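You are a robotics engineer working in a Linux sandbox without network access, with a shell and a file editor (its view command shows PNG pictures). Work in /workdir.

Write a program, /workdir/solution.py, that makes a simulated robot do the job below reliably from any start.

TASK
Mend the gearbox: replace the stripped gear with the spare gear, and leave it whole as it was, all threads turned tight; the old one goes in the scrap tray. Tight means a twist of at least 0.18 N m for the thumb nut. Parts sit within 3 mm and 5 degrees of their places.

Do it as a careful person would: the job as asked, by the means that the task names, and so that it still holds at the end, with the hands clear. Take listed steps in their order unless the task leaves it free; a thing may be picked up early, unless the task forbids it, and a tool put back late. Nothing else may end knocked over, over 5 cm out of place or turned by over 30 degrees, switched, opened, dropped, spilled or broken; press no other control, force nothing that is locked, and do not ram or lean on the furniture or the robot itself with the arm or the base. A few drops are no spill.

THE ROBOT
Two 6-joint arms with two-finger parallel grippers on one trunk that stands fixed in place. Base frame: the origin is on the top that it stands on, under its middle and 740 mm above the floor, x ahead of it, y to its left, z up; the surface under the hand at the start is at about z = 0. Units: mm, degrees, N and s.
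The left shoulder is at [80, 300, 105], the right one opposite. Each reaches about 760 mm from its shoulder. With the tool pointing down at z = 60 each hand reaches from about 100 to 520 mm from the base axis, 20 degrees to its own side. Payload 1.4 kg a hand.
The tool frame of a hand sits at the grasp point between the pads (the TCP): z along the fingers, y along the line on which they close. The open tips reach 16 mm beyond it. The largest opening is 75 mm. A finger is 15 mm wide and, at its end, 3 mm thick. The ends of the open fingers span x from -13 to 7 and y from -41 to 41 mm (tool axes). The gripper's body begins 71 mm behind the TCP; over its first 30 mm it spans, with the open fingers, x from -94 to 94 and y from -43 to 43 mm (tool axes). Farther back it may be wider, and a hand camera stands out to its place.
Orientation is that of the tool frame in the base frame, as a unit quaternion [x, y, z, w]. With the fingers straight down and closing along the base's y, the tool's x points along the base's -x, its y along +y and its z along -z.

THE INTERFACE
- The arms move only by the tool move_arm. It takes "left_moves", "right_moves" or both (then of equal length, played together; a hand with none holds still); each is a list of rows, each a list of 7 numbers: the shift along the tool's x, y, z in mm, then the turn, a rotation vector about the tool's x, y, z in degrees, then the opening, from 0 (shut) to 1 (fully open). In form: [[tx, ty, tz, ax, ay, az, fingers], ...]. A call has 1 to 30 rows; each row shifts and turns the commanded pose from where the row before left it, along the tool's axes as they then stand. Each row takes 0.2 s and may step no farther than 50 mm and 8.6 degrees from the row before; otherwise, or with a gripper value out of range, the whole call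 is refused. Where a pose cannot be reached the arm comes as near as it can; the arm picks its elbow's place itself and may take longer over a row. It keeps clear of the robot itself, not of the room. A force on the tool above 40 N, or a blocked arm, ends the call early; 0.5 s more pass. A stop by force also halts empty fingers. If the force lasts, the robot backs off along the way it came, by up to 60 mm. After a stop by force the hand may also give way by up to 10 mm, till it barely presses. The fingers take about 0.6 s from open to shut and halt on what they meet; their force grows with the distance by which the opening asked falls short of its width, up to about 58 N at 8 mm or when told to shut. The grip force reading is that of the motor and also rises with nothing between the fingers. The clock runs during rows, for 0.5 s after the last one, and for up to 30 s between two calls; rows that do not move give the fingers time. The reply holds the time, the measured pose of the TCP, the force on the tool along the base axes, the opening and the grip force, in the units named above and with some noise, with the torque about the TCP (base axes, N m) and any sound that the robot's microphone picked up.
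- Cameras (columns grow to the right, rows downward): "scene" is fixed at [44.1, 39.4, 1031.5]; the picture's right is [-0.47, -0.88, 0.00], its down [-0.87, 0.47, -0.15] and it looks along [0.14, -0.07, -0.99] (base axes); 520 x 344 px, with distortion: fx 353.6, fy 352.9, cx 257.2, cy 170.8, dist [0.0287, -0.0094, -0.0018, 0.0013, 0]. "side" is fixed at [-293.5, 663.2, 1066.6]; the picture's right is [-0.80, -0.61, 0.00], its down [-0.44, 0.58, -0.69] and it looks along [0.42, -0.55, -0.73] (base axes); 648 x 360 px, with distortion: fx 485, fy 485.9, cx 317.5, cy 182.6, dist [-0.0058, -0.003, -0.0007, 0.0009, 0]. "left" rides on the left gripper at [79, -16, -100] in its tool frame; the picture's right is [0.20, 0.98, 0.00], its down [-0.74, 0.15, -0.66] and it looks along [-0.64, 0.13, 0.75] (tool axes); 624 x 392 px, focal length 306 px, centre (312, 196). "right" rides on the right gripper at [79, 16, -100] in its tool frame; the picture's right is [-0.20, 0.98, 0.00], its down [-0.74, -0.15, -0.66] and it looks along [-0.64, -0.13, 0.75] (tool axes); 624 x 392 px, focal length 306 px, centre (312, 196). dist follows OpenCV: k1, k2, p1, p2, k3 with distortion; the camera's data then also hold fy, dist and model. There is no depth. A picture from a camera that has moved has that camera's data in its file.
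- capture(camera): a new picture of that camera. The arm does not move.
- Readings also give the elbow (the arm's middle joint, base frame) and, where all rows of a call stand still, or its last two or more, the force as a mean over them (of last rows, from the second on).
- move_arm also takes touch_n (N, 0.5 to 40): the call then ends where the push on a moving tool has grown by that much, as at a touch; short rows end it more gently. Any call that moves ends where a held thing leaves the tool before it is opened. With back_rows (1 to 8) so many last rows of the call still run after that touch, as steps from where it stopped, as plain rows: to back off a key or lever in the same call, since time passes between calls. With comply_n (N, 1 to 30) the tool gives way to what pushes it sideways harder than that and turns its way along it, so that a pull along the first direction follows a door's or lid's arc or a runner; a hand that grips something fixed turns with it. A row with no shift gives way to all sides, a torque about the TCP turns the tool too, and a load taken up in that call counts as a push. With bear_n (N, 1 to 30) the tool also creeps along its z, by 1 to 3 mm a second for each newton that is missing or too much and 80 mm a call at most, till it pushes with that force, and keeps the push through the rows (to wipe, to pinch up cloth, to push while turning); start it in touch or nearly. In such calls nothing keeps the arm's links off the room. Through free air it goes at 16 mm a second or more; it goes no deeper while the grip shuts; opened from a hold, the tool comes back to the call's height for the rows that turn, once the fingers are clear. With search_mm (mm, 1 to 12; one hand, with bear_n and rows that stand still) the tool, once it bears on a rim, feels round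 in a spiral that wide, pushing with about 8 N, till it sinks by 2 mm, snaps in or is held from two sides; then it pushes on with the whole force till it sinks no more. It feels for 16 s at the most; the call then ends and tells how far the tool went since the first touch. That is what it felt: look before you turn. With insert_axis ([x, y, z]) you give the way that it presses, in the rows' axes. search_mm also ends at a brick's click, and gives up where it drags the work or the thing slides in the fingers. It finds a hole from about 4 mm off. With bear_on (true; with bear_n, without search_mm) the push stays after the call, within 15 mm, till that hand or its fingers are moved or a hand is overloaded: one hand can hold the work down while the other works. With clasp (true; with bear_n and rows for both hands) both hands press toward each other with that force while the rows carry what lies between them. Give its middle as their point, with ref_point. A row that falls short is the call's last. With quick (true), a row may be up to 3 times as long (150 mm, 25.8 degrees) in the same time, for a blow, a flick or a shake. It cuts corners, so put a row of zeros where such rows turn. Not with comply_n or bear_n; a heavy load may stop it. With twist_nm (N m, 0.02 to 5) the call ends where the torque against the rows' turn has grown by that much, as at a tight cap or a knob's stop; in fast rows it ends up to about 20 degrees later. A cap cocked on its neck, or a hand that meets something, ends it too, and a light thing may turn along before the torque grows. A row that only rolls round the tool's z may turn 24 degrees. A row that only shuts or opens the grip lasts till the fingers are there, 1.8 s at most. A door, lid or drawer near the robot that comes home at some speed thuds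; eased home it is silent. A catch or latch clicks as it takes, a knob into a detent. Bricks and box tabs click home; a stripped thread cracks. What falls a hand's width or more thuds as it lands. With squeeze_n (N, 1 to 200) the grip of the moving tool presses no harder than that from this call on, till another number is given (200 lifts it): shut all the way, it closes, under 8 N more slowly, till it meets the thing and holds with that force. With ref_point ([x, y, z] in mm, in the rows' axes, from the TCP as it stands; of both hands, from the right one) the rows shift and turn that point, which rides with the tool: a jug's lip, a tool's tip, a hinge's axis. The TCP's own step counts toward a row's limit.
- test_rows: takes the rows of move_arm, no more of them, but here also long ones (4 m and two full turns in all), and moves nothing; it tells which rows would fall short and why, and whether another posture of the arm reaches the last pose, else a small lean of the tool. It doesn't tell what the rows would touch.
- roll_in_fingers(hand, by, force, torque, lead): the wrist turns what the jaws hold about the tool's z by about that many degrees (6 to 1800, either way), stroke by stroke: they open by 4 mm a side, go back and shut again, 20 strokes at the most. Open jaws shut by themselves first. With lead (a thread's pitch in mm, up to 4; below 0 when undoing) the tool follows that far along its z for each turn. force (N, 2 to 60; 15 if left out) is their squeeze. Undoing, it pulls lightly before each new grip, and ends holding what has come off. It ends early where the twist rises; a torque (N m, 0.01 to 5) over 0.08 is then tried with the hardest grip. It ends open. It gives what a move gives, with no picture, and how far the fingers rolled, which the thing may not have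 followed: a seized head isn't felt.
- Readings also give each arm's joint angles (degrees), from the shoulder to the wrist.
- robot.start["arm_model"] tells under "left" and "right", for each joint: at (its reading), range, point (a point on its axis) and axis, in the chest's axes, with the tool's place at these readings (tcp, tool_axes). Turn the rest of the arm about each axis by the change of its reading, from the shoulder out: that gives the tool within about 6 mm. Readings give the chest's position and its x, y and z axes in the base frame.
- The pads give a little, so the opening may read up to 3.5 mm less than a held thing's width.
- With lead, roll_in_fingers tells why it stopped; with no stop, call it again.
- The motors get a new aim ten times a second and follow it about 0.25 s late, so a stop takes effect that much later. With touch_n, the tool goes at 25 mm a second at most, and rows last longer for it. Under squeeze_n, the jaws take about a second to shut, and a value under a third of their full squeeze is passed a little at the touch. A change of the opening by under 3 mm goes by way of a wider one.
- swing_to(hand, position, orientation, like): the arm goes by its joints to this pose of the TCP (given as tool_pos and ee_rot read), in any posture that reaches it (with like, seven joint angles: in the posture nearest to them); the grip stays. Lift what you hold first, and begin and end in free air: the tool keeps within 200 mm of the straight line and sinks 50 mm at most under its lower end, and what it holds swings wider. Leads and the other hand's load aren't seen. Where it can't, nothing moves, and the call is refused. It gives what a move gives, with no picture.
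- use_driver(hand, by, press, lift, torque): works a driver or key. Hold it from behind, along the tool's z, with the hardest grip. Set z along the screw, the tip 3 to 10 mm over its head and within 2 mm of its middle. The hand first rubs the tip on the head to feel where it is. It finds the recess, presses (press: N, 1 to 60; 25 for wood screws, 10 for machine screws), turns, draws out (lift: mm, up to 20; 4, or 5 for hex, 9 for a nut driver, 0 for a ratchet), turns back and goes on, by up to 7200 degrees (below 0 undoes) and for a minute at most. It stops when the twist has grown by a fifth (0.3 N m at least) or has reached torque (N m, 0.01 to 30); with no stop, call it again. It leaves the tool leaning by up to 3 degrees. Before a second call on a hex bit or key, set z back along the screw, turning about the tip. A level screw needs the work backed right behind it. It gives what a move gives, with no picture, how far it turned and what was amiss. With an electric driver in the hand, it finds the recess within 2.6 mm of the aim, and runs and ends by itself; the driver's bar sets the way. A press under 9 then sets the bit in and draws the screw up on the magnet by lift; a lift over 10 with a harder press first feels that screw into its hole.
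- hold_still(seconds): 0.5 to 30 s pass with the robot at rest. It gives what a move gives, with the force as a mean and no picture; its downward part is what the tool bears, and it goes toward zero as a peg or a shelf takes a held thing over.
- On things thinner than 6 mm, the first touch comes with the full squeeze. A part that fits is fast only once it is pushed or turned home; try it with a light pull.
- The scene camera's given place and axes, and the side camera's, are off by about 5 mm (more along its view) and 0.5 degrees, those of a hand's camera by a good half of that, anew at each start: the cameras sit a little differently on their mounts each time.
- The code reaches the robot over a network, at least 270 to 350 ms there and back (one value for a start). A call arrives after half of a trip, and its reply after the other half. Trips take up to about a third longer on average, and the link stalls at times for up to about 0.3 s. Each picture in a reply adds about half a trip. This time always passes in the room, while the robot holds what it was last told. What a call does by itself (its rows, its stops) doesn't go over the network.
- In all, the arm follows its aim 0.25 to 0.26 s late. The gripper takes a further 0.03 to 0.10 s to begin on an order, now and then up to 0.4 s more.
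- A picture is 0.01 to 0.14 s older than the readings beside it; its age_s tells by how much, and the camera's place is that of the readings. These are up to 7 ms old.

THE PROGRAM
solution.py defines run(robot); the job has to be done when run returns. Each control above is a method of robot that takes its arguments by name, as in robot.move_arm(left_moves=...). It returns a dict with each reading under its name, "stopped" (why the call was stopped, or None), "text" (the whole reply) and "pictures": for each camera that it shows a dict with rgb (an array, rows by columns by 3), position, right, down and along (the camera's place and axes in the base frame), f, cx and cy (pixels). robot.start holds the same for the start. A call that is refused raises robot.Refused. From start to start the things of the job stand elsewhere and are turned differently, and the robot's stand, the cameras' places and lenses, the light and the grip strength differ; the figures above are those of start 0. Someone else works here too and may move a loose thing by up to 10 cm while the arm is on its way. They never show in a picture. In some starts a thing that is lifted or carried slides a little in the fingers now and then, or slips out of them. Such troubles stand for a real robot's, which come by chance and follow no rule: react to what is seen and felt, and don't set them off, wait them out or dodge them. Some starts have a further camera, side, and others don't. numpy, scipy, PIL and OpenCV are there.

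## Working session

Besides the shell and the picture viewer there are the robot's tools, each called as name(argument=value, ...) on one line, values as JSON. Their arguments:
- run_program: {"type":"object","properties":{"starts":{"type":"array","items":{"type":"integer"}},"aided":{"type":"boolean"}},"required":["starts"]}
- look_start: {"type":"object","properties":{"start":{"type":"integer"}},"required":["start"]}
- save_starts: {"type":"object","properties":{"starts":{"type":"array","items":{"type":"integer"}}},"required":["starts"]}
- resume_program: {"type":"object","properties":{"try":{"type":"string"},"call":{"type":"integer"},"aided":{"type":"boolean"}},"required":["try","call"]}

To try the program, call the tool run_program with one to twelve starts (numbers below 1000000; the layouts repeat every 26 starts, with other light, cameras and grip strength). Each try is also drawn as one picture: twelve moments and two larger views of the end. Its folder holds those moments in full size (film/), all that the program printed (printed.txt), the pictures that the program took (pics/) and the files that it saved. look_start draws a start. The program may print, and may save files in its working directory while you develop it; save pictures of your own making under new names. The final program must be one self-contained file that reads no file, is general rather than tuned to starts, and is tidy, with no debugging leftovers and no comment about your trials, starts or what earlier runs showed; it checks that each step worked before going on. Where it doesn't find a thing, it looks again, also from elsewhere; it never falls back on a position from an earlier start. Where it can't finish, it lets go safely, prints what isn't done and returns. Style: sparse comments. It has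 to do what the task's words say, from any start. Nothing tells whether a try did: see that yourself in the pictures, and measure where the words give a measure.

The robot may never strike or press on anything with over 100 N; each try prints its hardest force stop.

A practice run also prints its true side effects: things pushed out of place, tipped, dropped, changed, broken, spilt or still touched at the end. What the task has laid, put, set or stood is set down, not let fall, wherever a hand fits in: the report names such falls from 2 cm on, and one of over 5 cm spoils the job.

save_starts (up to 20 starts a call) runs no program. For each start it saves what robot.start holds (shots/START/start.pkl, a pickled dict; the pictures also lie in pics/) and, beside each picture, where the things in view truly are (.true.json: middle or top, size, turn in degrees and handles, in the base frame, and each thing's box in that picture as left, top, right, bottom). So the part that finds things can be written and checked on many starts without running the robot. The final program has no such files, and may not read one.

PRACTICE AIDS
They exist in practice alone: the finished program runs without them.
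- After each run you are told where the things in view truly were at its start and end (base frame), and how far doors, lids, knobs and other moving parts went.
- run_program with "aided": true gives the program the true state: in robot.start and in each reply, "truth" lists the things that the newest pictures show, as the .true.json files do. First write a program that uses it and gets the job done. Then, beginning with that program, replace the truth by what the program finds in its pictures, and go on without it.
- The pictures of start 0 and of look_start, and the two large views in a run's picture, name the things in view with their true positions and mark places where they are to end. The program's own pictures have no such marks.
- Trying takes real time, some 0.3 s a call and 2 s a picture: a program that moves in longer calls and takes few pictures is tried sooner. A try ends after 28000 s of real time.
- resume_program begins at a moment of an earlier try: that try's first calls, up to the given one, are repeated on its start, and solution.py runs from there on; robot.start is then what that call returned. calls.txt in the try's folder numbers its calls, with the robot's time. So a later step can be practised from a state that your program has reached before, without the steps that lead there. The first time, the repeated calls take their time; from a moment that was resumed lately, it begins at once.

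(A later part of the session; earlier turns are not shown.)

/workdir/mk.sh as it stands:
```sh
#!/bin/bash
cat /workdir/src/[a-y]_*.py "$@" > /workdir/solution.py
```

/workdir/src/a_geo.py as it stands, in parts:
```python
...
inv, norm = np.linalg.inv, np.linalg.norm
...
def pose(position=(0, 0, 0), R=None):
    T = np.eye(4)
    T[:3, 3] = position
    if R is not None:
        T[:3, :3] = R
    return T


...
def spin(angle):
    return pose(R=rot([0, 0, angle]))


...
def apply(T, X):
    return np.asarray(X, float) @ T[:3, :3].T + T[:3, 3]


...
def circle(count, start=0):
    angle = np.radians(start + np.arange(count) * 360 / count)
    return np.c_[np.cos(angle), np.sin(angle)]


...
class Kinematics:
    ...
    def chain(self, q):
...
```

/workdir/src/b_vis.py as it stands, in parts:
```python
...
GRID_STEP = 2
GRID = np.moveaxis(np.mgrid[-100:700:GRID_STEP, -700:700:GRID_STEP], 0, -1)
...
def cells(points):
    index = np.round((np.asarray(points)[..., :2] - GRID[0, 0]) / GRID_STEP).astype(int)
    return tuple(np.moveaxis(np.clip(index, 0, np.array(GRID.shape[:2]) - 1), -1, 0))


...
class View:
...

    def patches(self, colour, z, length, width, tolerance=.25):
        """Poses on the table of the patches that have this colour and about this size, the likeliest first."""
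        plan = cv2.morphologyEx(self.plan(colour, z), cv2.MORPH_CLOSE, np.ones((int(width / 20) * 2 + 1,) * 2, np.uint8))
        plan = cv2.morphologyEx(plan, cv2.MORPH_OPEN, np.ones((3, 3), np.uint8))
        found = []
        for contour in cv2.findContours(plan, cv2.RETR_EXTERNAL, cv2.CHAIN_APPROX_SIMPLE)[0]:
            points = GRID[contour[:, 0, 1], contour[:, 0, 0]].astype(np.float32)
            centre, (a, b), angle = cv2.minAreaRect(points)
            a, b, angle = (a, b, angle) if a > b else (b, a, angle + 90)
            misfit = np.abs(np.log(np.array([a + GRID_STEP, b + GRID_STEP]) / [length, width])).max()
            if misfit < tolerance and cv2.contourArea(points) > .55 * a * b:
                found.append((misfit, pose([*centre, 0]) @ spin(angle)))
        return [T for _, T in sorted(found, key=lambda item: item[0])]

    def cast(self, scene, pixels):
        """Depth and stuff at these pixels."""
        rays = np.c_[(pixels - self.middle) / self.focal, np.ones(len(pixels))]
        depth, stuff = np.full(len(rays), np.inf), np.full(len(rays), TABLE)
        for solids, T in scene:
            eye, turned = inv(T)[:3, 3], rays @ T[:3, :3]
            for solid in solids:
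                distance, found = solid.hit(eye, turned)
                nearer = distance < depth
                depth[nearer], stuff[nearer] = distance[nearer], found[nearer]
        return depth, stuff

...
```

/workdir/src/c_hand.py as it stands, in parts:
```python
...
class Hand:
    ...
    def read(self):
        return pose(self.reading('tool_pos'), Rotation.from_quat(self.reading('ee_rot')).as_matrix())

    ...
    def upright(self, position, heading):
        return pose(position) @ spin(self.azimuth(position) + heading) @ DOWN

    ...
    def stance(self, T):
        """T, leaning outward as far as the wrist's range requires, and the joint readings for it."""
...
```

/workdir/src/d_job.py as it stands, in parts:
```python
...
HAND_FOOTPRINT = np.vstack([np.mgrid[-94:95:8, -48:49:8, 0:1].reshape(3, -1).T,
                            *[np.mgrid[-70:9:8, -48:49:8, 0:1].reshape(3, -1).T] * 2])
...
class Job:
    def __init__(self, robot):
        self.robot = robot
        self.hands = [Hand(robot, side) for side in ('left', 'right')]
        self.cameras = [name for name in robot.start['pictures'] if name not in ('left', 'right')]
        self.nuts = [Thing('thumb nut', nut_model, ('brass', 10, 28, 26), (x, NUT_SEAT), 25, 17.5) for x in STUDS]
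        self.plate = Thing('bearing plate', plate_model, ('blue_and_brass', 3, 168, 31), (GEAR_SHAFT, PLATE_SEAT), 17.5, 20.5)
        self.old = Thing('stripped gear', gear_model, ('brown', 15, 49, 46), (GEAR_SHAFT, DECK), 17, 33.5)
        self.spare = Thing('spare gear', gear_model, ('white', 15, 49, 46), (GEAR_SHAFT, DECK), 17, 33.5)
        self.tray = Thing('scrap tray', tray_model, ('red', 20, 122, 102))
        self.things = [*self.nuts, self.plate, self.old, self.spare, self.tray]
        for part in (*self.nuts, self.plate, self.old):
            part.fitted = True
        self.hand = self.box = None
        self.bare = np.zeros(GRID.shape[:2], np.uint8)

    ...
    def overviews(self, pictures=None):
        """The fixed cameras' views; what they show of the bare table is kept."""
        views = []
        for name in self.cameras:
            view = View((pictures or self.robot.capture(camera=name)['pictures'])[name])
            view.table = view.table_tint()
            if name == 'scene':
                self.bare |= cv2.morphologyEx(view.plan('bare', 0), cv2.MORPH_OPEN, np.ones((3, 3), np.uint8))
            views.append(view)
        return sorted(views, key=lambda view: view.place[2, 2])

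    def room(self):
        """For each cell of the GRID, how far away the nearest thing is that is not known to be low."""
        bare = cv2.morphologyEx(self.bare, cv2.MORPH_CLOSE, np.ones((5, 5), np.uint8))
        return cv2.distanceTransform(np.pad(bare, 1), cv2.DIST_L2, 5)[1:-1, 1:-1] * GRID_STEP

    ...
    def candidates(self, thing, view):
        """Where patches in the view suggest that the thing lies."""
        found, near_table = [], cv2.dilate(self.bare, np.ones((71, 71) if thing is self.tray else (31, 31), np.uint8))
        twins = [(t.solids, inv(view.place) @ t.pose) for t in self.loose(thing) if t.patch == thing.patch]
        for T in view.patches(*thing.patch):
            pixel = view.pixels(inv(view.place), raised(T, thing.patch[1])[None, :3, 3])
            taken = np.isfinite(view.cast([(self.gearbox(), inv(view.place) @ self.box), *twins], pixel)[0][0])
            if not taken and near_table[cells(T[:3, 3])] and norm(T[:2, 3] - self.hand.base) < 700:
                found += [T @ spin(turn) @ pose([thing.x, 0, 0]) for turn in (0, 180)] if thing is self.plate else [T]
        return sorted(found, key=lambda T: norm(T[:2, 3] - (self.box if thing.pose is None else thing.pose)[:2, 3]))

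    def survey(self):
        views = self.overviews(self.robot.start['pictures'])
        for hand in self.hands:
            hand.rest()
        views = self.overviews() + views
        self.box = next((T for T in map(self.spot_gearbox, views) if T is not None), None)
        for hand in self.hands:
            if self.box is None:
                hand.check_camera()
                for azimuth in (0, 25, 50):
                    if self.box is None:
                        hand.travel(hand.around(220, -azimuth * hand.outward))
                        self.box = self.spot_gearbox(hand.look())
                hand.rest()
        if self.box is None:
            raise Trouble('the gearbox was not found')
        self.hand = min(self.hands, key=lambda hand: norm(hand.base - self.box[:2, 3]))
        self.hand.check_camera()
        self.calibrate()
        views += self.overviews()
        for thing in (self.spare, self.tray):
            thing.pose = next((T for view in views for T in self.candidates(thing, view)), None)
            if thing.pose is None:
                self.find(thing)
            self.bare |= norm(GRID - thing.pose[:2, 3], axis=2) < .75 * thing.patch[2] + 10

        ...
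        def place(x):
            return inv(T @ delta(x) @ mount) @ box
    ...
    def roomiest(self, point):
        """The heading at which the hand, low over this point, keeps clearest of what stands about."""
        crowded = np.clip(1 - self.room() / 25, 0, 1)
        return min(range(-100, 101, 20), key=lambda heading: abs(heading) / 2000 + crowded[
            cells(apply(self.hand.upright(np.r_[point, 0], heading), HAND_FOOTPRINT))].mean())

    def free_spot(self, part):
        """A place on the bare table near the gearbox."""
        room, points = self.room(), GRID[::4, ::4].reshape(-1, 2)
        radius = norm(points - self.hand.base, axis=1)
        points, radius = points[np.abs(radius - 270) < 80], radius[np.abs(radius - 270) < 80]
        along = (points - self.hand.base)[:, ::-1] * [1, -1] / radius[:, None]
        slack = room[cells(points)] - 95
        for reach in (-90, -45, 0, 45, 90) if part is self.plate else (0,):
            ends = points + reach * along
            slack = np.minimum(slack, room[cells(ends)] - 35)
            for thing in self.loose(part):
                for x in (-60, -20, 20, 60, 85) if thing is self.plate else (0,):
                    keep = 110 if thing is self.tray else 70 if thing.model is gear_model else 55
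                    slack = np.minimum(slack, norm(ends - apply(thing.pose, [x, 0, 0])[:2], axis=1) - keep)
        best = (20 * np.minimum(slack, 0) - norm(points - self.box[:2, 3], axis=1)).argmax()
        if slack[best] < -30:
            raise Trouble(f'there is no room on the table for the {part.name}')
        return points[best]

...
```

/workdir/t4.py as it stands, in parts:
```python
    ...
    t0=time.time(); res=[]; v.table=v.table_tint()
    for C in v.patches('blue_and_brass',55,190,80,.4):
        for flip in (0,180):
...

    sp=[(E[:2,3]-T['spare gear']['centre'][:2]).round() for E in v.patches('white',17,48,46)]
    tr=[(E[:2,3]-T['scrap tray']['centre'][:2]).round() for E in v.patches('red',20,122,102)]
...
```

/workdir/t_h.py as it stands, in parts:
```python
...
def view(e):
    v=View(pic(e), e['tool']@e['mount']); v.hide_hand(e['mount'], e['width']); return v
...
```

View /workdir/v/a.png

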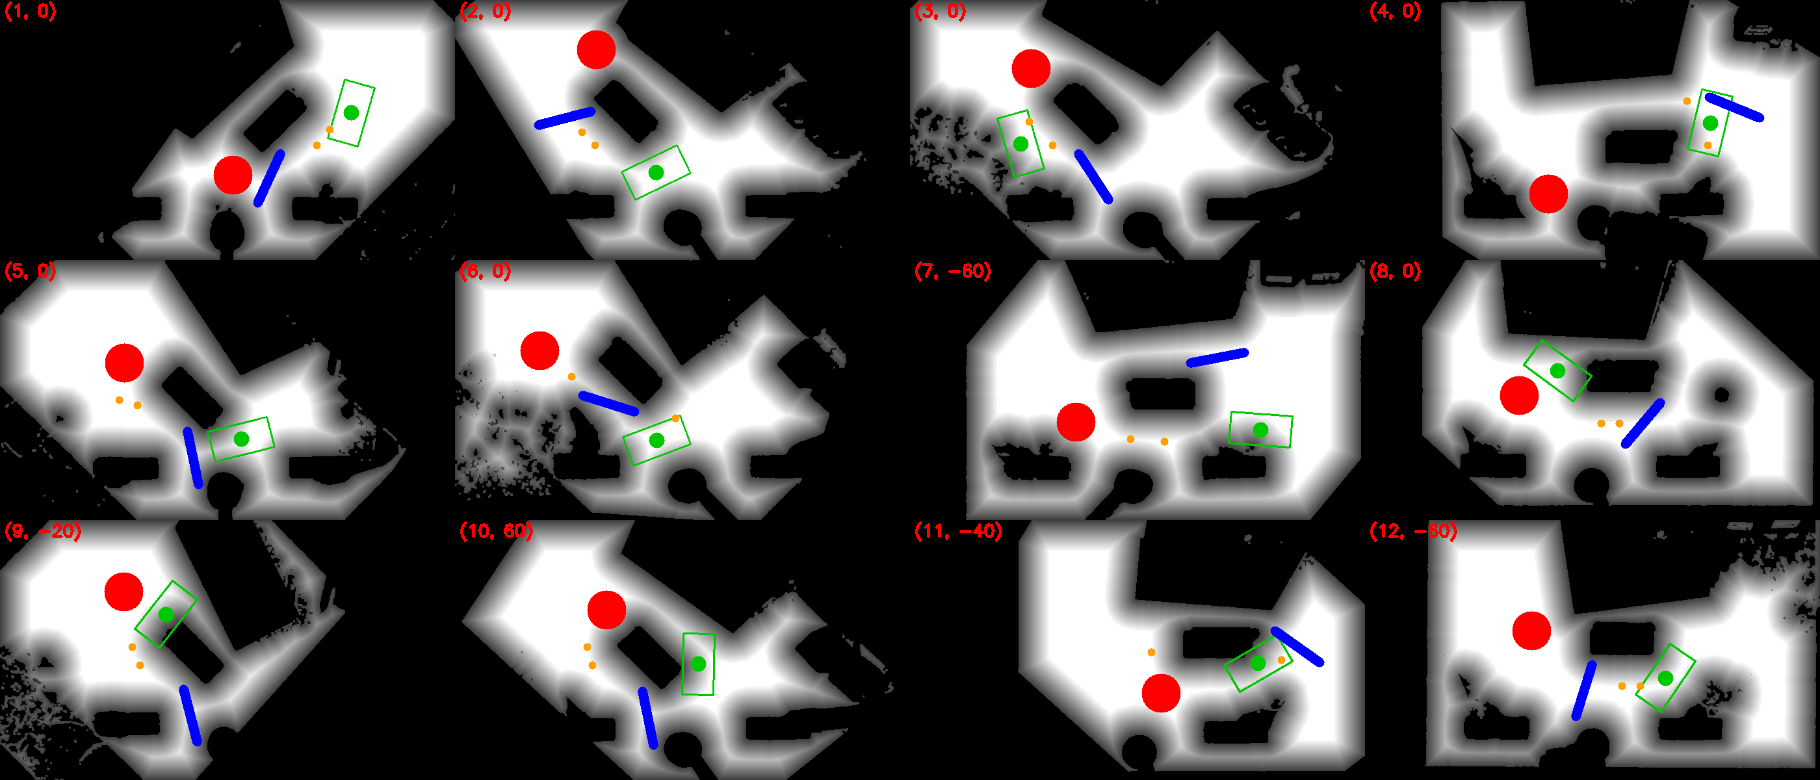

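```bash
cd /workdir && python3 - <<'EOF'
p='src/b_vis.py'; s=open(p).read()
a=s.index("    def patches(self"); b=s.index("    def cast(self")
s=s[:a]+'''    def patches(self, colour, z, length, width):
        """Poses of the patches of this colour and about this size that have bare table round them."""
        plan = cv2.morphologyEx(self.plan(colour, z), cv2.MORPH_CLOSE, np.ones((int(width / 20) * 2 + 1,) * 2, np.uint8))
        plan = cv2.morphologyEx(plan, cv2.MORPH_OPEN, np.ones((3, 3), np.uint8))
        bare, found = self.plan('bare', z), []
        for contour in cv2.findContours(plan, cv2.RETR_EXTERNAL, cv2.CHAIN_APPROX_SIMPLE)[0]:
            points = GRID[contour[:, 0, 1], contour[:, 0, 0]].astype(np.float32)
            centre, (a, b), angle = cv2.minAreaRect(points)
            a, b, angle = (a, b, angle) if a > b else (b, a, angle + 90)
            misfit = np.abs(np.log(np.array([a + GRID_STEP, b + GRID_STEP]) / [length, width])).max()
            if misfit < .25 and cv2.contourArea(points) > .55 * a * b:
                T = pose([*centre, 0]) @ spin(angle)
                if bare[cells(apply(T, np.c_[circle(40) * [.6 * a + 12, .6 * b + 12], np.zeros(40)]))].mean() > .3:
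                    found.append(T)
        return found

'''+s[b:]
open(p,'w').write(s)
p='src/d_job.py'; s=open(p).read()
s=s.replace("self.cameras = [name for name in robot.start['pictures'] if name not in ('left', 'right')]","self.cameras = [name for name in ('scene', 'side') if name in robot.start['pictures']]")
s=s.replace("        return sorted(views, key=lambda view: view.place[2, 2])\n","        return views\n")
s=s.replace('''        found, near_table = [], cv2.dilate(self.bare, np.ones((71, 71) if thing is self.tray else (31, 31), np.uint8))
''','''        found = []
''').replace("if not taken and near_table[cells(T[:3, 3])] and norm(T[:2, 3] - self.hand.base) < 700:","if not taken and norm(T[:2, 3] - self.hand.base) < (720 if thing is self.tray else 560):")
s=s.replace('''        views += self.overviews()
''','''        views = sorted(views + self.overviews(), key=lambda view: view.place[2, 2])
''')
a=s.index("        crowded = np.clip(1 - self.room()"); b=s.index("    def free_spot")
s=s[:a]+'''        hand, crowded = self.hand, np.clip(1 - self.room() / 25, 0, 1)

        def cost(heading):
            T = hand.upright(np.r_[point, 30], heading)
            wrist = hand.kin.chain(hand.stance(T)[1])[2][4]
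            return crowded[cells(apply(T, HAND_FOOTPRINT))].mean() + max(0, 1 - norm(wrist[:2]) / 90) + abs(heading) / 2000
        return min(range(-100, 101, 20), key=cost)

'''+s[b:]
s=s.replace('''        along = (points - self.hand.base)[:, ::-1] * [1, -1] / radius[:, None]
        slack = room[cells(points)] - 95
''','''        outward = (points - self.hand.base) / radius[:, None]
        slack = np.minimum(room[cells(points)] - 95, norm(points + 90 * outward, axis=1) - 110)
''').replace("ends = points + reach * along","ends = points + reach * outward[:, ::-1] * [1, -1]")
s=s.replace("best = (20 * np.minimum(slack, 0) - norm","best = (20 * np.minimum(slack, 0) + 4 * np.minimum(slack, 25) - norm")
open(p,'w').write(s)
EOF
./mk.sh; sed -i "s/190,80,.4)/184,72)/; s/'white',17,48,46/'white',15,49,46/" t4.py; python3 t4.py | tr -s ' ' | awk '{ $4=""; $6=""; $7=""; $8=""; print }' | tr -d '.[]' | tr -s ' ' | paste - - - - ; ./mk.sh src/z_dev.py
```

```text
0 s 2 091 SP 12 1 TR 11 -3	1 s 2 096 SP TR -2 1	2 s 2 078 -0| SP 5 7 TR	3 s 2 057 SP -1 -4 TR
4 s 2 092 0| SP 10 -4 TR 7 -6	5 s 2 097 SP -1 12 TR -3 6	6 s 2 083 0| SP 3 -8 TR 1 -10	7 s 2 091 SP 3 1 TR 2 5
8 s 2 093 -0| SP TR 7 3	9 s 2 081 SP 9 8 TR	10 s 2 08 SP -4 8 TR -7 8	11 s 2 085 SP -14 -3 TR -13 -4
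12 s 2 094 SP -5 -4 TR -3 -9	13 s 2 091 -0| SP 7 -3 TR 8 -3	14 s 2 094 SP -6 -1 TR -6 -0	15 s 2 09 SP 1 -1 TR
16 s 2 089 -0| SP 10 2 TR	17 s 2 08 -0| SP 3 -4 TR 7 -5	18 s 2 082 SP -1 -1 TR	19 s 2 095 SP 3 2 TR 3 -0
20 s 2 093 -0| SP 6 6 TR 7 8	21 s 2 083 -0| SP 6 3 TR	22 s 2 081 SP -6 4 TR	23 s 2 091 SP 1 -3 TR -2 -3
24 s 2 098 -0| SP 0 -3 TR 5 -5	25 s 2 087 SP TR -6 -0	26 s 2 09 0| SP 3 1 TR 3 -3	27 s 2 096 SP TR 2 9
28 s 2 078 -0| SP 3 1 TR 1 -4	29 s 2 072 SP -11 11 TR -8 11	30 s 2 097 SP TR 1 -3	31 s 2 089 SP -5 -5 TR
32 s 2 097 -0| SP 3 -7 TR 3 -8	33 s 2 088 SP TR 1 4	34 s 2 092 SP -2 -3 TR -3 -6	35 s 2 09 0| SP 8 -2 TR
36 s 2 092 SP 2 5 TR 1 4	37 s 2 089 SP TR 11 -4	38 s 2 095 SP 0 -1 TR -3 -4	39 s 2 087 -0| SP 0 -6 TR 2 -5
1 r 2 096 SP -0 -3 TR -2 1	2 r 2 086 -0| SP 5 7 TR 6 7	3 r 2 087 SP 0 -4 TR 1 -5	4 r 2 092 0| SP 10 -4 TR 7 -6
5 r 2 095 SP -1 11 TR -4 8	6 r 2 093 0| SP 3 -9 TR 1 -10	7 r 2 091 SP TR 2 4	8 r 2 092 -0| SP 2 4 TR 7 3
9 r 2 084 SP 9 8 TR 9 7	10 r 2 08 SP -4 8 TR -7 8	11 r 2 084 SP -14 -3 TR -14 -4	12 r 2 095 SP -5 -4 TR -3 -9
```

run_program(starts=[1,2,4,5,7,8,9,11,17,19,22,24], aided=true)

```text
start 1: the program ran to its end; ended at 40 s after 14 calls; force stops 0; side effects: none; picture: runs/014_start1/film.png
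truly, at the start (base frame, mm): motor pinion middle [299.0, -115.0, 61.0], turned -45.0 degrees; output gear middle [349.0, -166.0, 66.0], turned -45.0 degrees; spare gear middle [352.0, -379.0, 14.0], turned -124.0 degrees; bearing plate middle [330.0, -146.0, 87.0], turned -45.0 degrees; thumb nut middle [279.0, -95.0, 92.0], turned -45.0 degrees; thumb nut middle [381.0, -197.0, 92.0], turned -45.0 degrees; stripped gear middle [323.0, -139.0, 66.0], turned -45.0 degrees; scrap top [161.0, -19.0, 4.0], turned -104.0 degrees; gearbox leaflet middle [485.0, 14.0, 133.0], turned -48.0 degrees; scrap tray middle [161.0, -19.0, 14.0], turned -104.0 degrees
truly, at the end (base frame, mm): motor pinion middle [299.0, -115.0, 61.0], turned -45.0 degrees; output gear middle [349.0, -166.0, 66.0], turned -45.0 degrees; spare gear middle [352.0, -379.0, 14.0], turned -124.0 degrees; bearing plate middle [330.0, -146.0, 87.0], turned -45.0 degrees; thumb nut middle [279.0, -95.0, 92.0], turned -45.0 degrees; thumb nut middle [381.0, -197.0, 92.0], turned -45.0 degrees; stripped gear middle [323.0, -139.0, 66.0], turned -45.0 degrees; scrap top [161.0, -19.0, 4.0], turned -104.0 degrees; scrap tray middle [161.0, -19.0, 14.0], turned -104.0 degrees
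[12 30s] Stopped: the right arm does not reach [ 294. -111.  145.]. Not done: take off a thumb nut, take off a thumb nut, lift off the bearing plate, 
[14 40s] end

start 2: the program ran to its end; ended at 716 s after 373 calls; force stops 0; side effects: none; picture: runs/014_start2/film.png
truly, at the start (base frame, mm): motor pinion middle [380.0, 196.0, 61.0], turned -135.0 degrees; output gear middle [329.0, 146.0, 66.0], turned -135.0 degrees; spare gear middle [163.0, 73.0, 14.0], turned 96.0 degrees; bearing plate middle [349.0, 165.0, 87.0], turned -135.0 degrees; thumb nut middle [400.0, 216.0, 92.0], turned -135.0 degrees; thumb nut middle [298.0, 114.0, 92.0], turned -135.0 degrees; stripped gear middle [356.0, 172.0, 66.0], turned -135.0 degrees; scrap top [540.0, 256.0, 4.0], turned -117.0 degrees; box of circlips middle [362.0, -345.0, 37.0], turned -137.0 degrees; box of motor brushes middle [273.0, -446.0, 37.0], turned -132.0 degrees; scrap tray middle [540.0, 256.0, 14.0], turned -117.0 degrees; gearbox leaflet middle [552.0, -19.0, 133.0], turned -128.0 degrees
truly, at the end (base frame, mm): motor pinion middle [380.0, 196.0, 61.0], turned -133.0 degrees; output gear middle [329.0, 145.0, 66.0], turned -137.0 degrees; spare gear middle [356.0, 172.0, 66.0], turned 127.0 degrees; bearing plate middle [180.0, -27.0, 7.0], turned -158.0 degrees; thumb nut middle [252.0, 292.0, 7.0], turned 156.0 degrees; thumb nut middle [314.0, 358.0, 7.0], turned -163.0 degrees; stripped gear middle [540.0, 257.0, 18.0], turned -96.0 degrees; scrap top [540.0, 256.0, 4.0], turned -117.0 degrees; box of motor brushes middle [273.0, -446.0, 37.0], turned -132.0 degrees; box of circlips middle [362.0, -345.0, 37.0], turned -137.0 degrees
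[255 474s] the spare gear is not down on its seat; trying again
[284 532s] the spare gear was not found; trying again
[313 589s] the spare gear was not found; trying again
[342 647s] the spare gear was not found; trying again
[371 705s] the spare gear was not found; giving up
[371 705s] Stopped: the spare gear could not be handled. Not done: fit the spare gear, put the bearing plate back, tighten a thumb nut, tighten a thum
[373 716s] end

start 4: the program ran to its end; ended at 42 s after 14 calls; force stops 0; side effects: none; picture: runs/014_start4/film.png
truly, at the start (base frame, mm): motor pinion middle [230.0, -93.0, 61.0], turned -90.0 degrees; output gear middle [230.0, -164.0, 66.0], turned -90.0 degrees; spare gear middle [311.0, -361.0, 14.0], turned -127.0 degrees; bearing plate middle [230.0, -137.0, 87.0], turned -90.0 degrees; thumb nut middle [230.0, -65.0, 92.0], turned -90.0 degrees; thumb nut middle [230.0, -209.0, 92.0], turned -90.0 degrees; stripped gear middle [230.0, -126.0, 66.0], turned -90.0 degrees; scrap top [103.0, 126.0, 4.0], turned -63.0 degrees; box of circlips middle [600.0, -488.0, 37.0], turned -92.0 degrees; gearbox leaflet middle [537.0, -24.0, 133.0], turned -86.0 degrees; scrap tray middle [103.0, 126.0, 14.0], turned -63.0 degrees; box of motor brushes middle [608.0, -623.0, 37.0], turned -87.0 degrees; cross screwdriver middle [340.0, 699.0, 101.0], turned -90.0 degrees
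truly, at the end (base frame, mm): motor pinion middle [230.0, -93.0, 61.0], turned -90.0 degrees; output gear middle [230.0, -164.0, 66.0], turned -90.0 degrees; spare gear middle [311.0, -361.0, 14.0], turned -127.0 degrees; bearing plate middle [230.0, -137.0, 87.0], turned -90.0 degrees; thumb nut middle [230.0, -65.0, 92.0], turned -90.0 degrees; thumb nut middle [230.0, -209.0, 92.0], turned -90.0 degrees; stripped gear middle [230.0, -126.0, 66.0], turned -90.0 degrees; scrap top [103.0, 126.0, 4.0], turned -63.0 degrees; scrap tray middle [103.0, 126.0, 14.0], turned -63.0 degrees; cross screwdriver middle [340.0, 699.0, 101.0], turned -90.0 degrees; tool block middle [340.0, 740.0, 35.0], turned -90.0 degrees; electric cross screwdriver middle [339.0, 782.0, 159.0], turned -90.0 degrees
[12 31s] Stopped: the right arm does not reach [237. -91. 145.]. Not done: take off a thumb nut, take off a thumb nut, lift off the bearing plate, scr
[14 42s] end

start 5: the program ran to its end; ended at 796 s after 428 calls; force stops 0; side effects: none; picture: runs/014_start5/film.png
truly, at the start (base frame, mm): output gear middle [259.0, 75.0, 66.0], turned -135.0 degrees; spare gear middle [148.0, -54.0, 14.0], turned 60.0 degrees; bearing plate middle [278.0, 94.0, 87.0], turned -135.0 degrees; thumb nut middle [329.0, 145.0, 92.0], turned -135.0 degrees; thumb nut middle [227.0, 43.0, 92.0], turned -135.0 degrees; stripped gear middle [285.0, 102.0, 66.0], turned -135.0 degrees; scrap top [386.0, 307.0, 4.0], turned -165.0 degrees; scrap tray middle [386.0, 307.0, 14.0], turned -165.0 degrees; box of circlips middle [292.0, -415.0, 37.0], turned -137.0 degrees; gearbox leaflet middle [576.0, -18.0, 133.0], turned -147.0 degrees; box of motor brushes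 middle [202.0, -517.0, 37.0], turned -132.0 degrees
truly, at the end (base frame, mm): motor pinion middle [309.0, 125.0, 61.0], turned -151.0 degrees; output gear middle [259.0, 75.0, 66.0], turned -137.0 degrees; spare gear middle [286.0, 102.0, 66.0], turned 99.0 degrees; bearing plate middle [340.0, 502.0, 7.0], turned -54.0 degrees; thumb nut middle [259.0, 291.0, 7.0], turned 173.0 degrees; thumb nut middle [249.0, 373.0, 7.0], turned -129.0 degrees; stripped gear middle [387.0, 312.0, 18.0], turned -91.0 degrees; scrap top [386.0, 307.0, 4.0], turned -165.0 degrees; box of motor brushes middle [202.0, -517.0, 37.0], turned -132.0 degrees; box of circlips middle [292.0, -415.0, 37.0], turned -137.0 degrees; scrap tray middle [386.0, 307.0, 14.0], turned -165.0 degrees
[302 522s] the spare gear is not down on its seat; trying again
[333 586s] the spare gear was not found; trying again
[364 653s] the spare gear was not found; trying again
[395 719s] the spare gear was not found; trying again
[426 785s] the spare gear was not found; giving up
[426 785s] Stopped: the spare gear could not be handled. Not done: fit the spare gear, put the bearing plate back, tighten a thumb nut, tighten a thum
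[428 795s] end

start 7: the program ran to its end; ended at 41 s after 14 calls; force stops 0; side effects: none; picture: runs/014_start7/film.png
truly, at the start (base frame, mm): motor pinion middle [280.0, -43.0, 61.0], turned -90.0 degrees; output gear middle [280.0, -114.0, 66.0], turned -90.0 degrees; spare gear middle [174.0, -381.0, 14.0], turned -156.0 degrees; bearing plate middle [280.0, -87.0, 87.0], turned -90.0 degrees; thumb nut middle [280.0, -15.0, 92.0], turned -90.0 degrees; thumb nut middle [280.0, -159.0, 92.0], turned -90.0 degrees; stripped gear middle [280.0, -76.0, 66.0], turned -90.0 degrees; scrap top [197.0, 184.0, 4.0], turned -63.0 degrees; scrap tray middle [197.0, 184.0, 14.0], turned -63.0 degrees; gearbox leaflet middle [585.0, -80.0, 133.0], turned -84.0 degrees; box of circlips middle [650.0, -438.0, 37.0], turned -92.0 degrees; box of motor brushes middle [658.0, -573.0, 37.0], turned -87.0 degrees
truly, at the end (base frame, mm): output gear middle [280.0, -114.0, 66.0], turned -90.0 degrees; spare gear middle [174.0, -381.0, 14.0], turned -156.0 degrees; bearing plate middle [280.0, -87.0, 87.0], turned -90.0 degrees; thumb nut middle [280.0, -15.0, 92.0], turned -90.0 degrees; thumb nut middle [280.0, -159.0, 92.0], turned -90.0 degrees; stripped gear middle [280.0, -76.0, 66.0], turned -90.0 degrees; scrap top [197.0, 184.0, 4.0], turned -63.0 degrees; scrap tray middle [197.0, 184.0, 14.0], turned -63.0 degrees
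[12 31s] Stopped: the right arm does not reach [283. -33. 145.]. Not done: take off a thumb nut, take off a thumb nut, lift off the bearing plate, scr
[14 41s] end

start 8: the program ran to its end; ended at 42 s after 14 calls; force stops 0; side effects: none; picture: runs/014_start8/film.png
truly, at the start (base frame, mm): motor pinion middle [330.0, -43.0, 61.0], turned -90.0 degrees; output gear middle [330.0, -114.0, 66.0], turned -90.0 degrees; spare gear middle [277.0, -395.0, 14.0], turned -88.0 degrees; bearing plate middle [330.0, -87.0, 87.0], turned -90.0 degrees; thumb nut middle [330.0, -15.0, 92.0], turned -90.0 degrees; thumb nut middle [330.0, -159.0, 92.0], turned -90.0 degrees; stripped gear middle [330.0, -76.0, 66.0], turned -90.0 degrees; scrap top [276.0, 221.0, 4.0], turned -123.0 degrees; scrap tray middle [276.0, 221.0, 14.0], turned -123.0 degrees; gearbox leaflet middle [550.0, 42.0, 133.0], turned -92.0 degrees; box of circlips middle [700.0, -438.0, 37.0], turned -92.0 degrees; box of motor brushes middle [708.0, -573.0, 37.0], turned -87.0 degrees
truly, at the end (base frame, mm): output gear middle [330.0, -114.0, 66.0], turned -90.0 degrees; spare gear middle [277.0, -395.0, 14.0], turned -88.0 degrees; bearing plate middle [330.0, -87.0, 87.0], turned -90.0 degrees; thumb nut middle [330.0, -15.0, 92.0], turned -90.0 degrees; thumb nut middle [330.0, -159.0, 92.0], turned -90.0 degrees; stripped gear middle [330.0, -76.0, 66.0], turned -90.0 degrees; scrap top [276.0, 221.0, 4.0], turned -123.0 degrees; scrap tray middle [276.0, 221.0, 14.0], turned -123.0 degrees
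[12 32s] Stopped: the right arm does not reach [335. -34. 145.]. Not done: take off a thumb nut, take off a thumb nut, lift off the bearing plate, scr
[14 42s] end

start 9: the program ran to its end; ended at 748 s after 388 calls; force stops 0; side effects: none; picture: runs/014_start9/film.png
truly, at the start (base frame, mm): motor pinion middle [309.0, 125.0, 61.0], turned -135.0 degrees; output gear middle [259.0, 75.0, 66.0], turned -135.0 degrees; spare gear middle [400.0, 180.0, 14.0], turned -44.0 degrees; bearing plate middle [278.0, 94.0, 87.0], turned -135.0 degrees; thumb nut middle [329.0, 145.0, 92.0], turned -135.0 degrees; thumb nut middle [227.0, 43.0, 92.0], turned -135.0 degrees; stripped gear middle [285.0, 102.0, 66.0], turned -135.0 degrees; scrap top [469.0, 311.0, 4.0], turned -148.0 degrees; scrap tray middle [469.0, 311.0, 14.0], turned -148.0 degrees; box of circlips middle [292.0, -415.0, 37.0], turned -137.0 degrees; gearbox leaflet middle [516.0, -29.0, 133.0], turned -154.0 degrees; box of motor brushes middle [202.0, -517.0, 37.0], turned -132.0 degrees
truly, at the end (base frame, mm): motor pinion middle [309.0, 125.0, 61.0], turned -121.0 degrees; output gear middle [259.0, 75.0, 66.0], turned -129.0 degrees; spare gear middle [286.0, 102.0, 66.0], turned -43.0 degrees; bearing plate middle [83.0, 106.0, 7.0], turned -168.0 degrees; thumb nut middle [244.0, 285.0, 7.0], turned 173.0 degrees; thumb nut middle [332.0, 307.0, 7.0], turned -155.0 degrees; stripped gear middle [468.0, 312.0, 18.0], turned -91.0 degrees; scrap top [469.0, 311.0, 4.0], turned -148.0 degrees; box of motor brushes middle [202.0, -517.0, 37.0], turned -132.0 degrees; box of circlips middle [292.0, -415.0, 37.0], turned -137.0 degrees; scrap tray middle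 [469.0, 311.0, 14.0], turned -148.0 degrees
[262 479s] the spare gear is not down on its seat; trying again
[293 542s] the spare gear was not found; trying again
[324 607s] the spare gear was not found; trying again
[355 672s] the spare gear was not found; trying again
[386 737s] the spare gear was not found; giving up
[386 737s] Stopped: the spare gear could not be handled. Not done: fit the spare gear, put the bearing plate back, tighten a thumb nut, tighten a thum
[388 748s] end

start 11: the program ran to its end; ended at 40 s after 14 calls; force stops 0; side effects: none; picture: runs/014_start11/film.png
truly, at the start (base frame, mm): motor pinion middle [330.0, -193.0, 61.0], turned -90.0 degrees; output gear middle [330.0, -264.0, 66.0], turned -90.0 degrees; spare gear middle [272.0, -370.0, 14.0], turned -169.0 degrees; bearing plate middle [330.0, -237.0, 87.0], turned -90.0 degrees; thumb nut middle [330.0, -165.0, 92.0], turned -90.0 degrees; thumb nut middle [330.0, -309.0, 92.0], turned -90.0 degrees; stripped gear middle [330.0, -226.0, 66.0], turned -90.0 degrees; scrap top [179.0, -71.0, 4.0], turned -59.0 degrees; gearbox leaflet middle [546.0, -207.0, 133.0], turned -95.0 degrees; scrap tray middle [179.0, -71.0, 14.0], turned -59.0 degrees; tool block middle [440.0, 640.0, 35.0], turned -90.0 degrees; box of circlips middle [700.0, -588.0, 37.0], turned -92.0 degrees
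truly, at the end (base frame, mm): output gear middle [330.0, -264.0, 66.0], turned -90.0 degrees; spare gear middle [272.0, -370.0, 14.0], turned -169.0 degrees; bearing plate middle [330.0, -237.0, 87.0], turned -90.0 degrees; thumb nut middle [330.0, -165.0, 92.0], turned -90.0 degrees; thumb nut middle [330.0, -309.0, 92.0], turned -90.0 degrees; stripped gear middle [330.0, -226.0, 66.0], turned -90.0 degrees; scrap top [179.0, -71.0, 4.0], turned -59.0 degrees; scrap tray middle [179.0, -71.0, 14.0], turned -59.0 degrees; tool block middle [440.0, 640.0, 35.0], turned -90.0 degrees
[12 31s] Stopped: the right arm does not reach [ 316. -189.  145.]. Not done: take off a thumb nut, take off a thumb nut, lift off the bearing plate, 
[14 40s] end

start 17: the program ran to its end; ended at 43 s after 16 calls; force stops 0; side effects: none; picture: runs/014_start17/film.png
truly, at the start (base frame, mm): motor pinion middle [299.0, -186.0, 61.0], turned -45.0 degrees; output gear middle [349.0, -236.0, 66.0], turned -45.0 degrees; spare gear middle [252.0, -463.0, 14.0], turned 101.0 degrees; bearing plate middle [330.0, -217.0, 87.0], turned -45.0 degrees; thumb nut middle [279.0, -166.0, 92.0], turned -45.0 degrees; thumb nut middle [381.0, -268.0, 92.0], turned -45.0 degrees; stripped gear middle [323.0, -210.0, 66.0], turned -45.0 degrees; scrap top [165.0, -100.0, 4.0], turned -128.0 degrees; gearbox leaflet middle [437.0, 28.0, 133.0], turned -54.0 degrees; scrap tray middle [165.0, -100.0, 14.0], turned -128.0 degrees
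truly, at the end (base frame, mm): motor pinion middle [299.0, -186.0, 61.0], turned -45.0 degrees; output gear middle [349.0, -236.0, 66.0], turned -45.0 degrees; spare gear middle [252.0, -463.0, 14.0], turned 101.0 degrees; bearing plate middle [330.0, -217.0, 87.0], turned -45.0 degrees; thumb nut middle [279.0, -166.0, 92.0], turned -45.0 degrees; thumb nut middle [381.0, -268.0, 92.0], turned -45.0 degrees; stripped gear middle [323.0, -210.0, 66.0], turned -45.0 degrees; scrap top [165.0, -100.0, 4.0], turned -128.0 degrees; scrap tray middle [165.0, -100.0, 14.0], turned -128.0 degrees
[14 34s] Stopped: the right arm does not reach [ 299. -186.  145.]. Not done: take off a thumb nut, take off a thumb nut, lift off the bearing plate, 
[16 43s] end

start 19: the program ran to its end; ended at 39 s after 14 calls; force stops 0; side effects: none; picture: runs/014_start19/film.png
truly, at the start (base frame, mm): motor pinion middle [330.0, -193.0, 61.0], turned -90.0 degrees; output gear middle [330.0, -264.0, 66.0], turned -90.0 degrees; spare gear middle [414.0, -256.0, 14.0], turned -7.0 degrees; bearing plate middle [330.0, -237.0, 87.0], turned -90.0 degrees; thumb nut middle [330.0, -165.0, 92.0], turned -90.0 degrees; thumb nut middle [330.0, -309.0, 92.0], turned -90.0 degrees; stripped gear middle [330.0, -226.0, 66.0], turned -90.0 degrees; scrap top [177.0, -84.0, 4.0], turned -94.0 degrees; gearbox leaflet middle [562.0, -233.0, 133.0], turned -90.0 degrees; scrap tray middle [177.0, -84.0, 14.0], turned -94.0 degrees; tool block middle [440.0, 640.0, 35.0], turned -90.0 degrees; box of circlips middle [700.0, -588.0, 37.0], turned -92.0 degrees
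truly, at the end (base frame, mm): output gear middle [330.0, -264.0, 66.0], turned -90.0 degrees; spare gear middle [414.0, -256.0, 14.0], turned -7.0 degrees; bearing plate middle [330.0, -237.0, 87.0], turned -90.0 degrees; thumb nut middle [330.0, -165.0, 92.0], turned -90.0 degrees; thumb nut middle [330.0, -309.0, 92.0], turned -90.0 degrees; stripped gear middle [330.0, -226.0, 66.0], turned -90.0 degrees; scrap top [177.0, -84.0, 4.0], turned -94.0 degrees; scrap tray middle [177.0, -84.0, 14.0], turned -94.0 degrees; tool block middle [440.0, 640.0, 35.0], turned -90.0 degrees
[12 30s] Stopped: the right arm does not reach [ 333. -185.  145.]. Not done: take off a thumb nut, take off a thumb nut, lift off the bearing plate, 
[14 39s] end

start 22: the program ran to its end; ended at 720 s after 369 calls; force stops 0; side effects: none; picture: runs/014_start22/film.png
truly, at the start (base frame, mm): motor pinion middle [380.0, 196.0, 61.0], turned -135.0 degrees; output gear middle [329.0, 146.0, 66.0], turned -135.0 degrees; spare gear middle [40.0, 118.0, 14.0], turned -109.0 degrees; bearing plate middle [349.0, 165.0, 87.0], turned -135.0 degrees; thumb nut middle [400.0, 216.0, 92.0], turned -135.0 degrees; thumb nut middle [298.0, 114.0, 92.0], turned -135.0 degrees; stripped gear middle [356.0, 172.0, 66.0], turned -135.0 degrees; scrap top [484.0, 282.0, 4.0], turned -36.0 degrees; scrap tray middle [484.0, 282.0, 14.0], turned -36.0 degrees; box of circlips middle [362.0, -345.0, 37.0], turned -137.0 degrees; box of motor brushes middle [273.0, -446.0, 37.0], turned -132.0 degrees; gearbox leaflet middle [596.0, 31.0, 133.0], turned -138.0 degrees
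truly, at the end (base frame, mm): motor pinion middle [380.0, 196.0, 61.0], turned -135.0 degrees; output gear middle [329.0, 146.0, 66.0], turned -135.0 degrees; spare gear middle [356.0, 172.0, 66.0], turned -134.0 degrees; bearing plate middle [182.0, -23.0, 7.0], turned -160.0 degrees; thumb nut middle [263.0, 313.0, 7.0], turned 165.0 degrees; thumb nut middle [342.0, 369.0, 7.0], turned -155.0 degrees; stripped gear middle [485.0, 282.0, 18.0], turned -96.0 degrees; scrap top [484.0, 282.0, 4.0], turned -36.0 degrees; box of motor brushes middle [273.0, -446.0, 37.0], turned -132.0 degrees; box of circlips middle [362.0, -345.0, 37.0], turned -137.0 degrees; scrap tray middle [484.0, 282.0, 14.0], turned -36.0 degrees
[235 448s] the spare gear is not down on its seat; trying again
[268 513s] the spare gear was not found; trying again
[301 578s] the spare gear was not found; trying again
[334 644s] the spare gear was not found; trying again
[367 709s] the spare gear was not found; giving up
[367 709s] Stopped: the spare gear could not be handled. Not done: fit the spare gear, put the bearing plate back, tighten a thumb nut, tighten a thum
[369 720s] end

start 24: the program ran to its end; ended at 40 s after 14 calls; force stops 0; side effects: none; picture: runs/014_start24/film.png
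truly, at the start (base frame, mm): output gear middle [280.0, -114.0, 66.0], turned -90.0 degrees; spare gear middle [273.0, -277.0, 14.0], turned 140.0 degrees; bearing plate middle [280.0, -87.0, 87.0], turned -90.0 degrees; thumb nut middle [280.0, -15.0, 92.0], turned -90.0 degrees; thumb nut middle [280.0, -159.0, 92.0], turned -90.0 degrees; stripped gear middle [280.0, -76.0, 66.0], turned -90.0 degrees; scrap top [375.0, 194.0, 4.0], turned -67.0 degrees; scrap tray middle [375.0, 194.0, 14.0], turned -67.0 degrees; gearbox leaflet middle [618.0, -113.0, 133.0], turned -90.0 degrees; box of circlips middle [650.0, -438.0, 37.0], turned -92.0 degrees; box of motor brushes middle [658.0, -573.0, 37.0], turned -87.0 degrees
truly, at the end (base frame, mm): output gear middle [280.0, -114.0, 66.0], turned -90.0 degrees; spare gear middle [273.0, -277.0, 14.0], turned 140.0 degrees; bearing plate middle [280.0, -87.0, 87.0], turned -90.0 degrees; thumb nut middle [280.0, -15.0, 92.0], turned -90.0 degrees; thumb nut middle [280.0, -159.0, 92.0], turned -90.0 degrees; stripped gear middle [280.0, -76.0, 66.0], turned -90.0 degrees; scrap top [375.0, 194.0, 4.0], turned -67.0 degrees; scrap tray middle [375.0, 194.0, 14.0], turned -67.0 degrees
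[12 30s] Stopped: the right arm does not reach [283. -40. 145.]. Not done: take off a thumb nut, take off a thumb nut, lift off the bearing plate, scr
[14 40s] end
```

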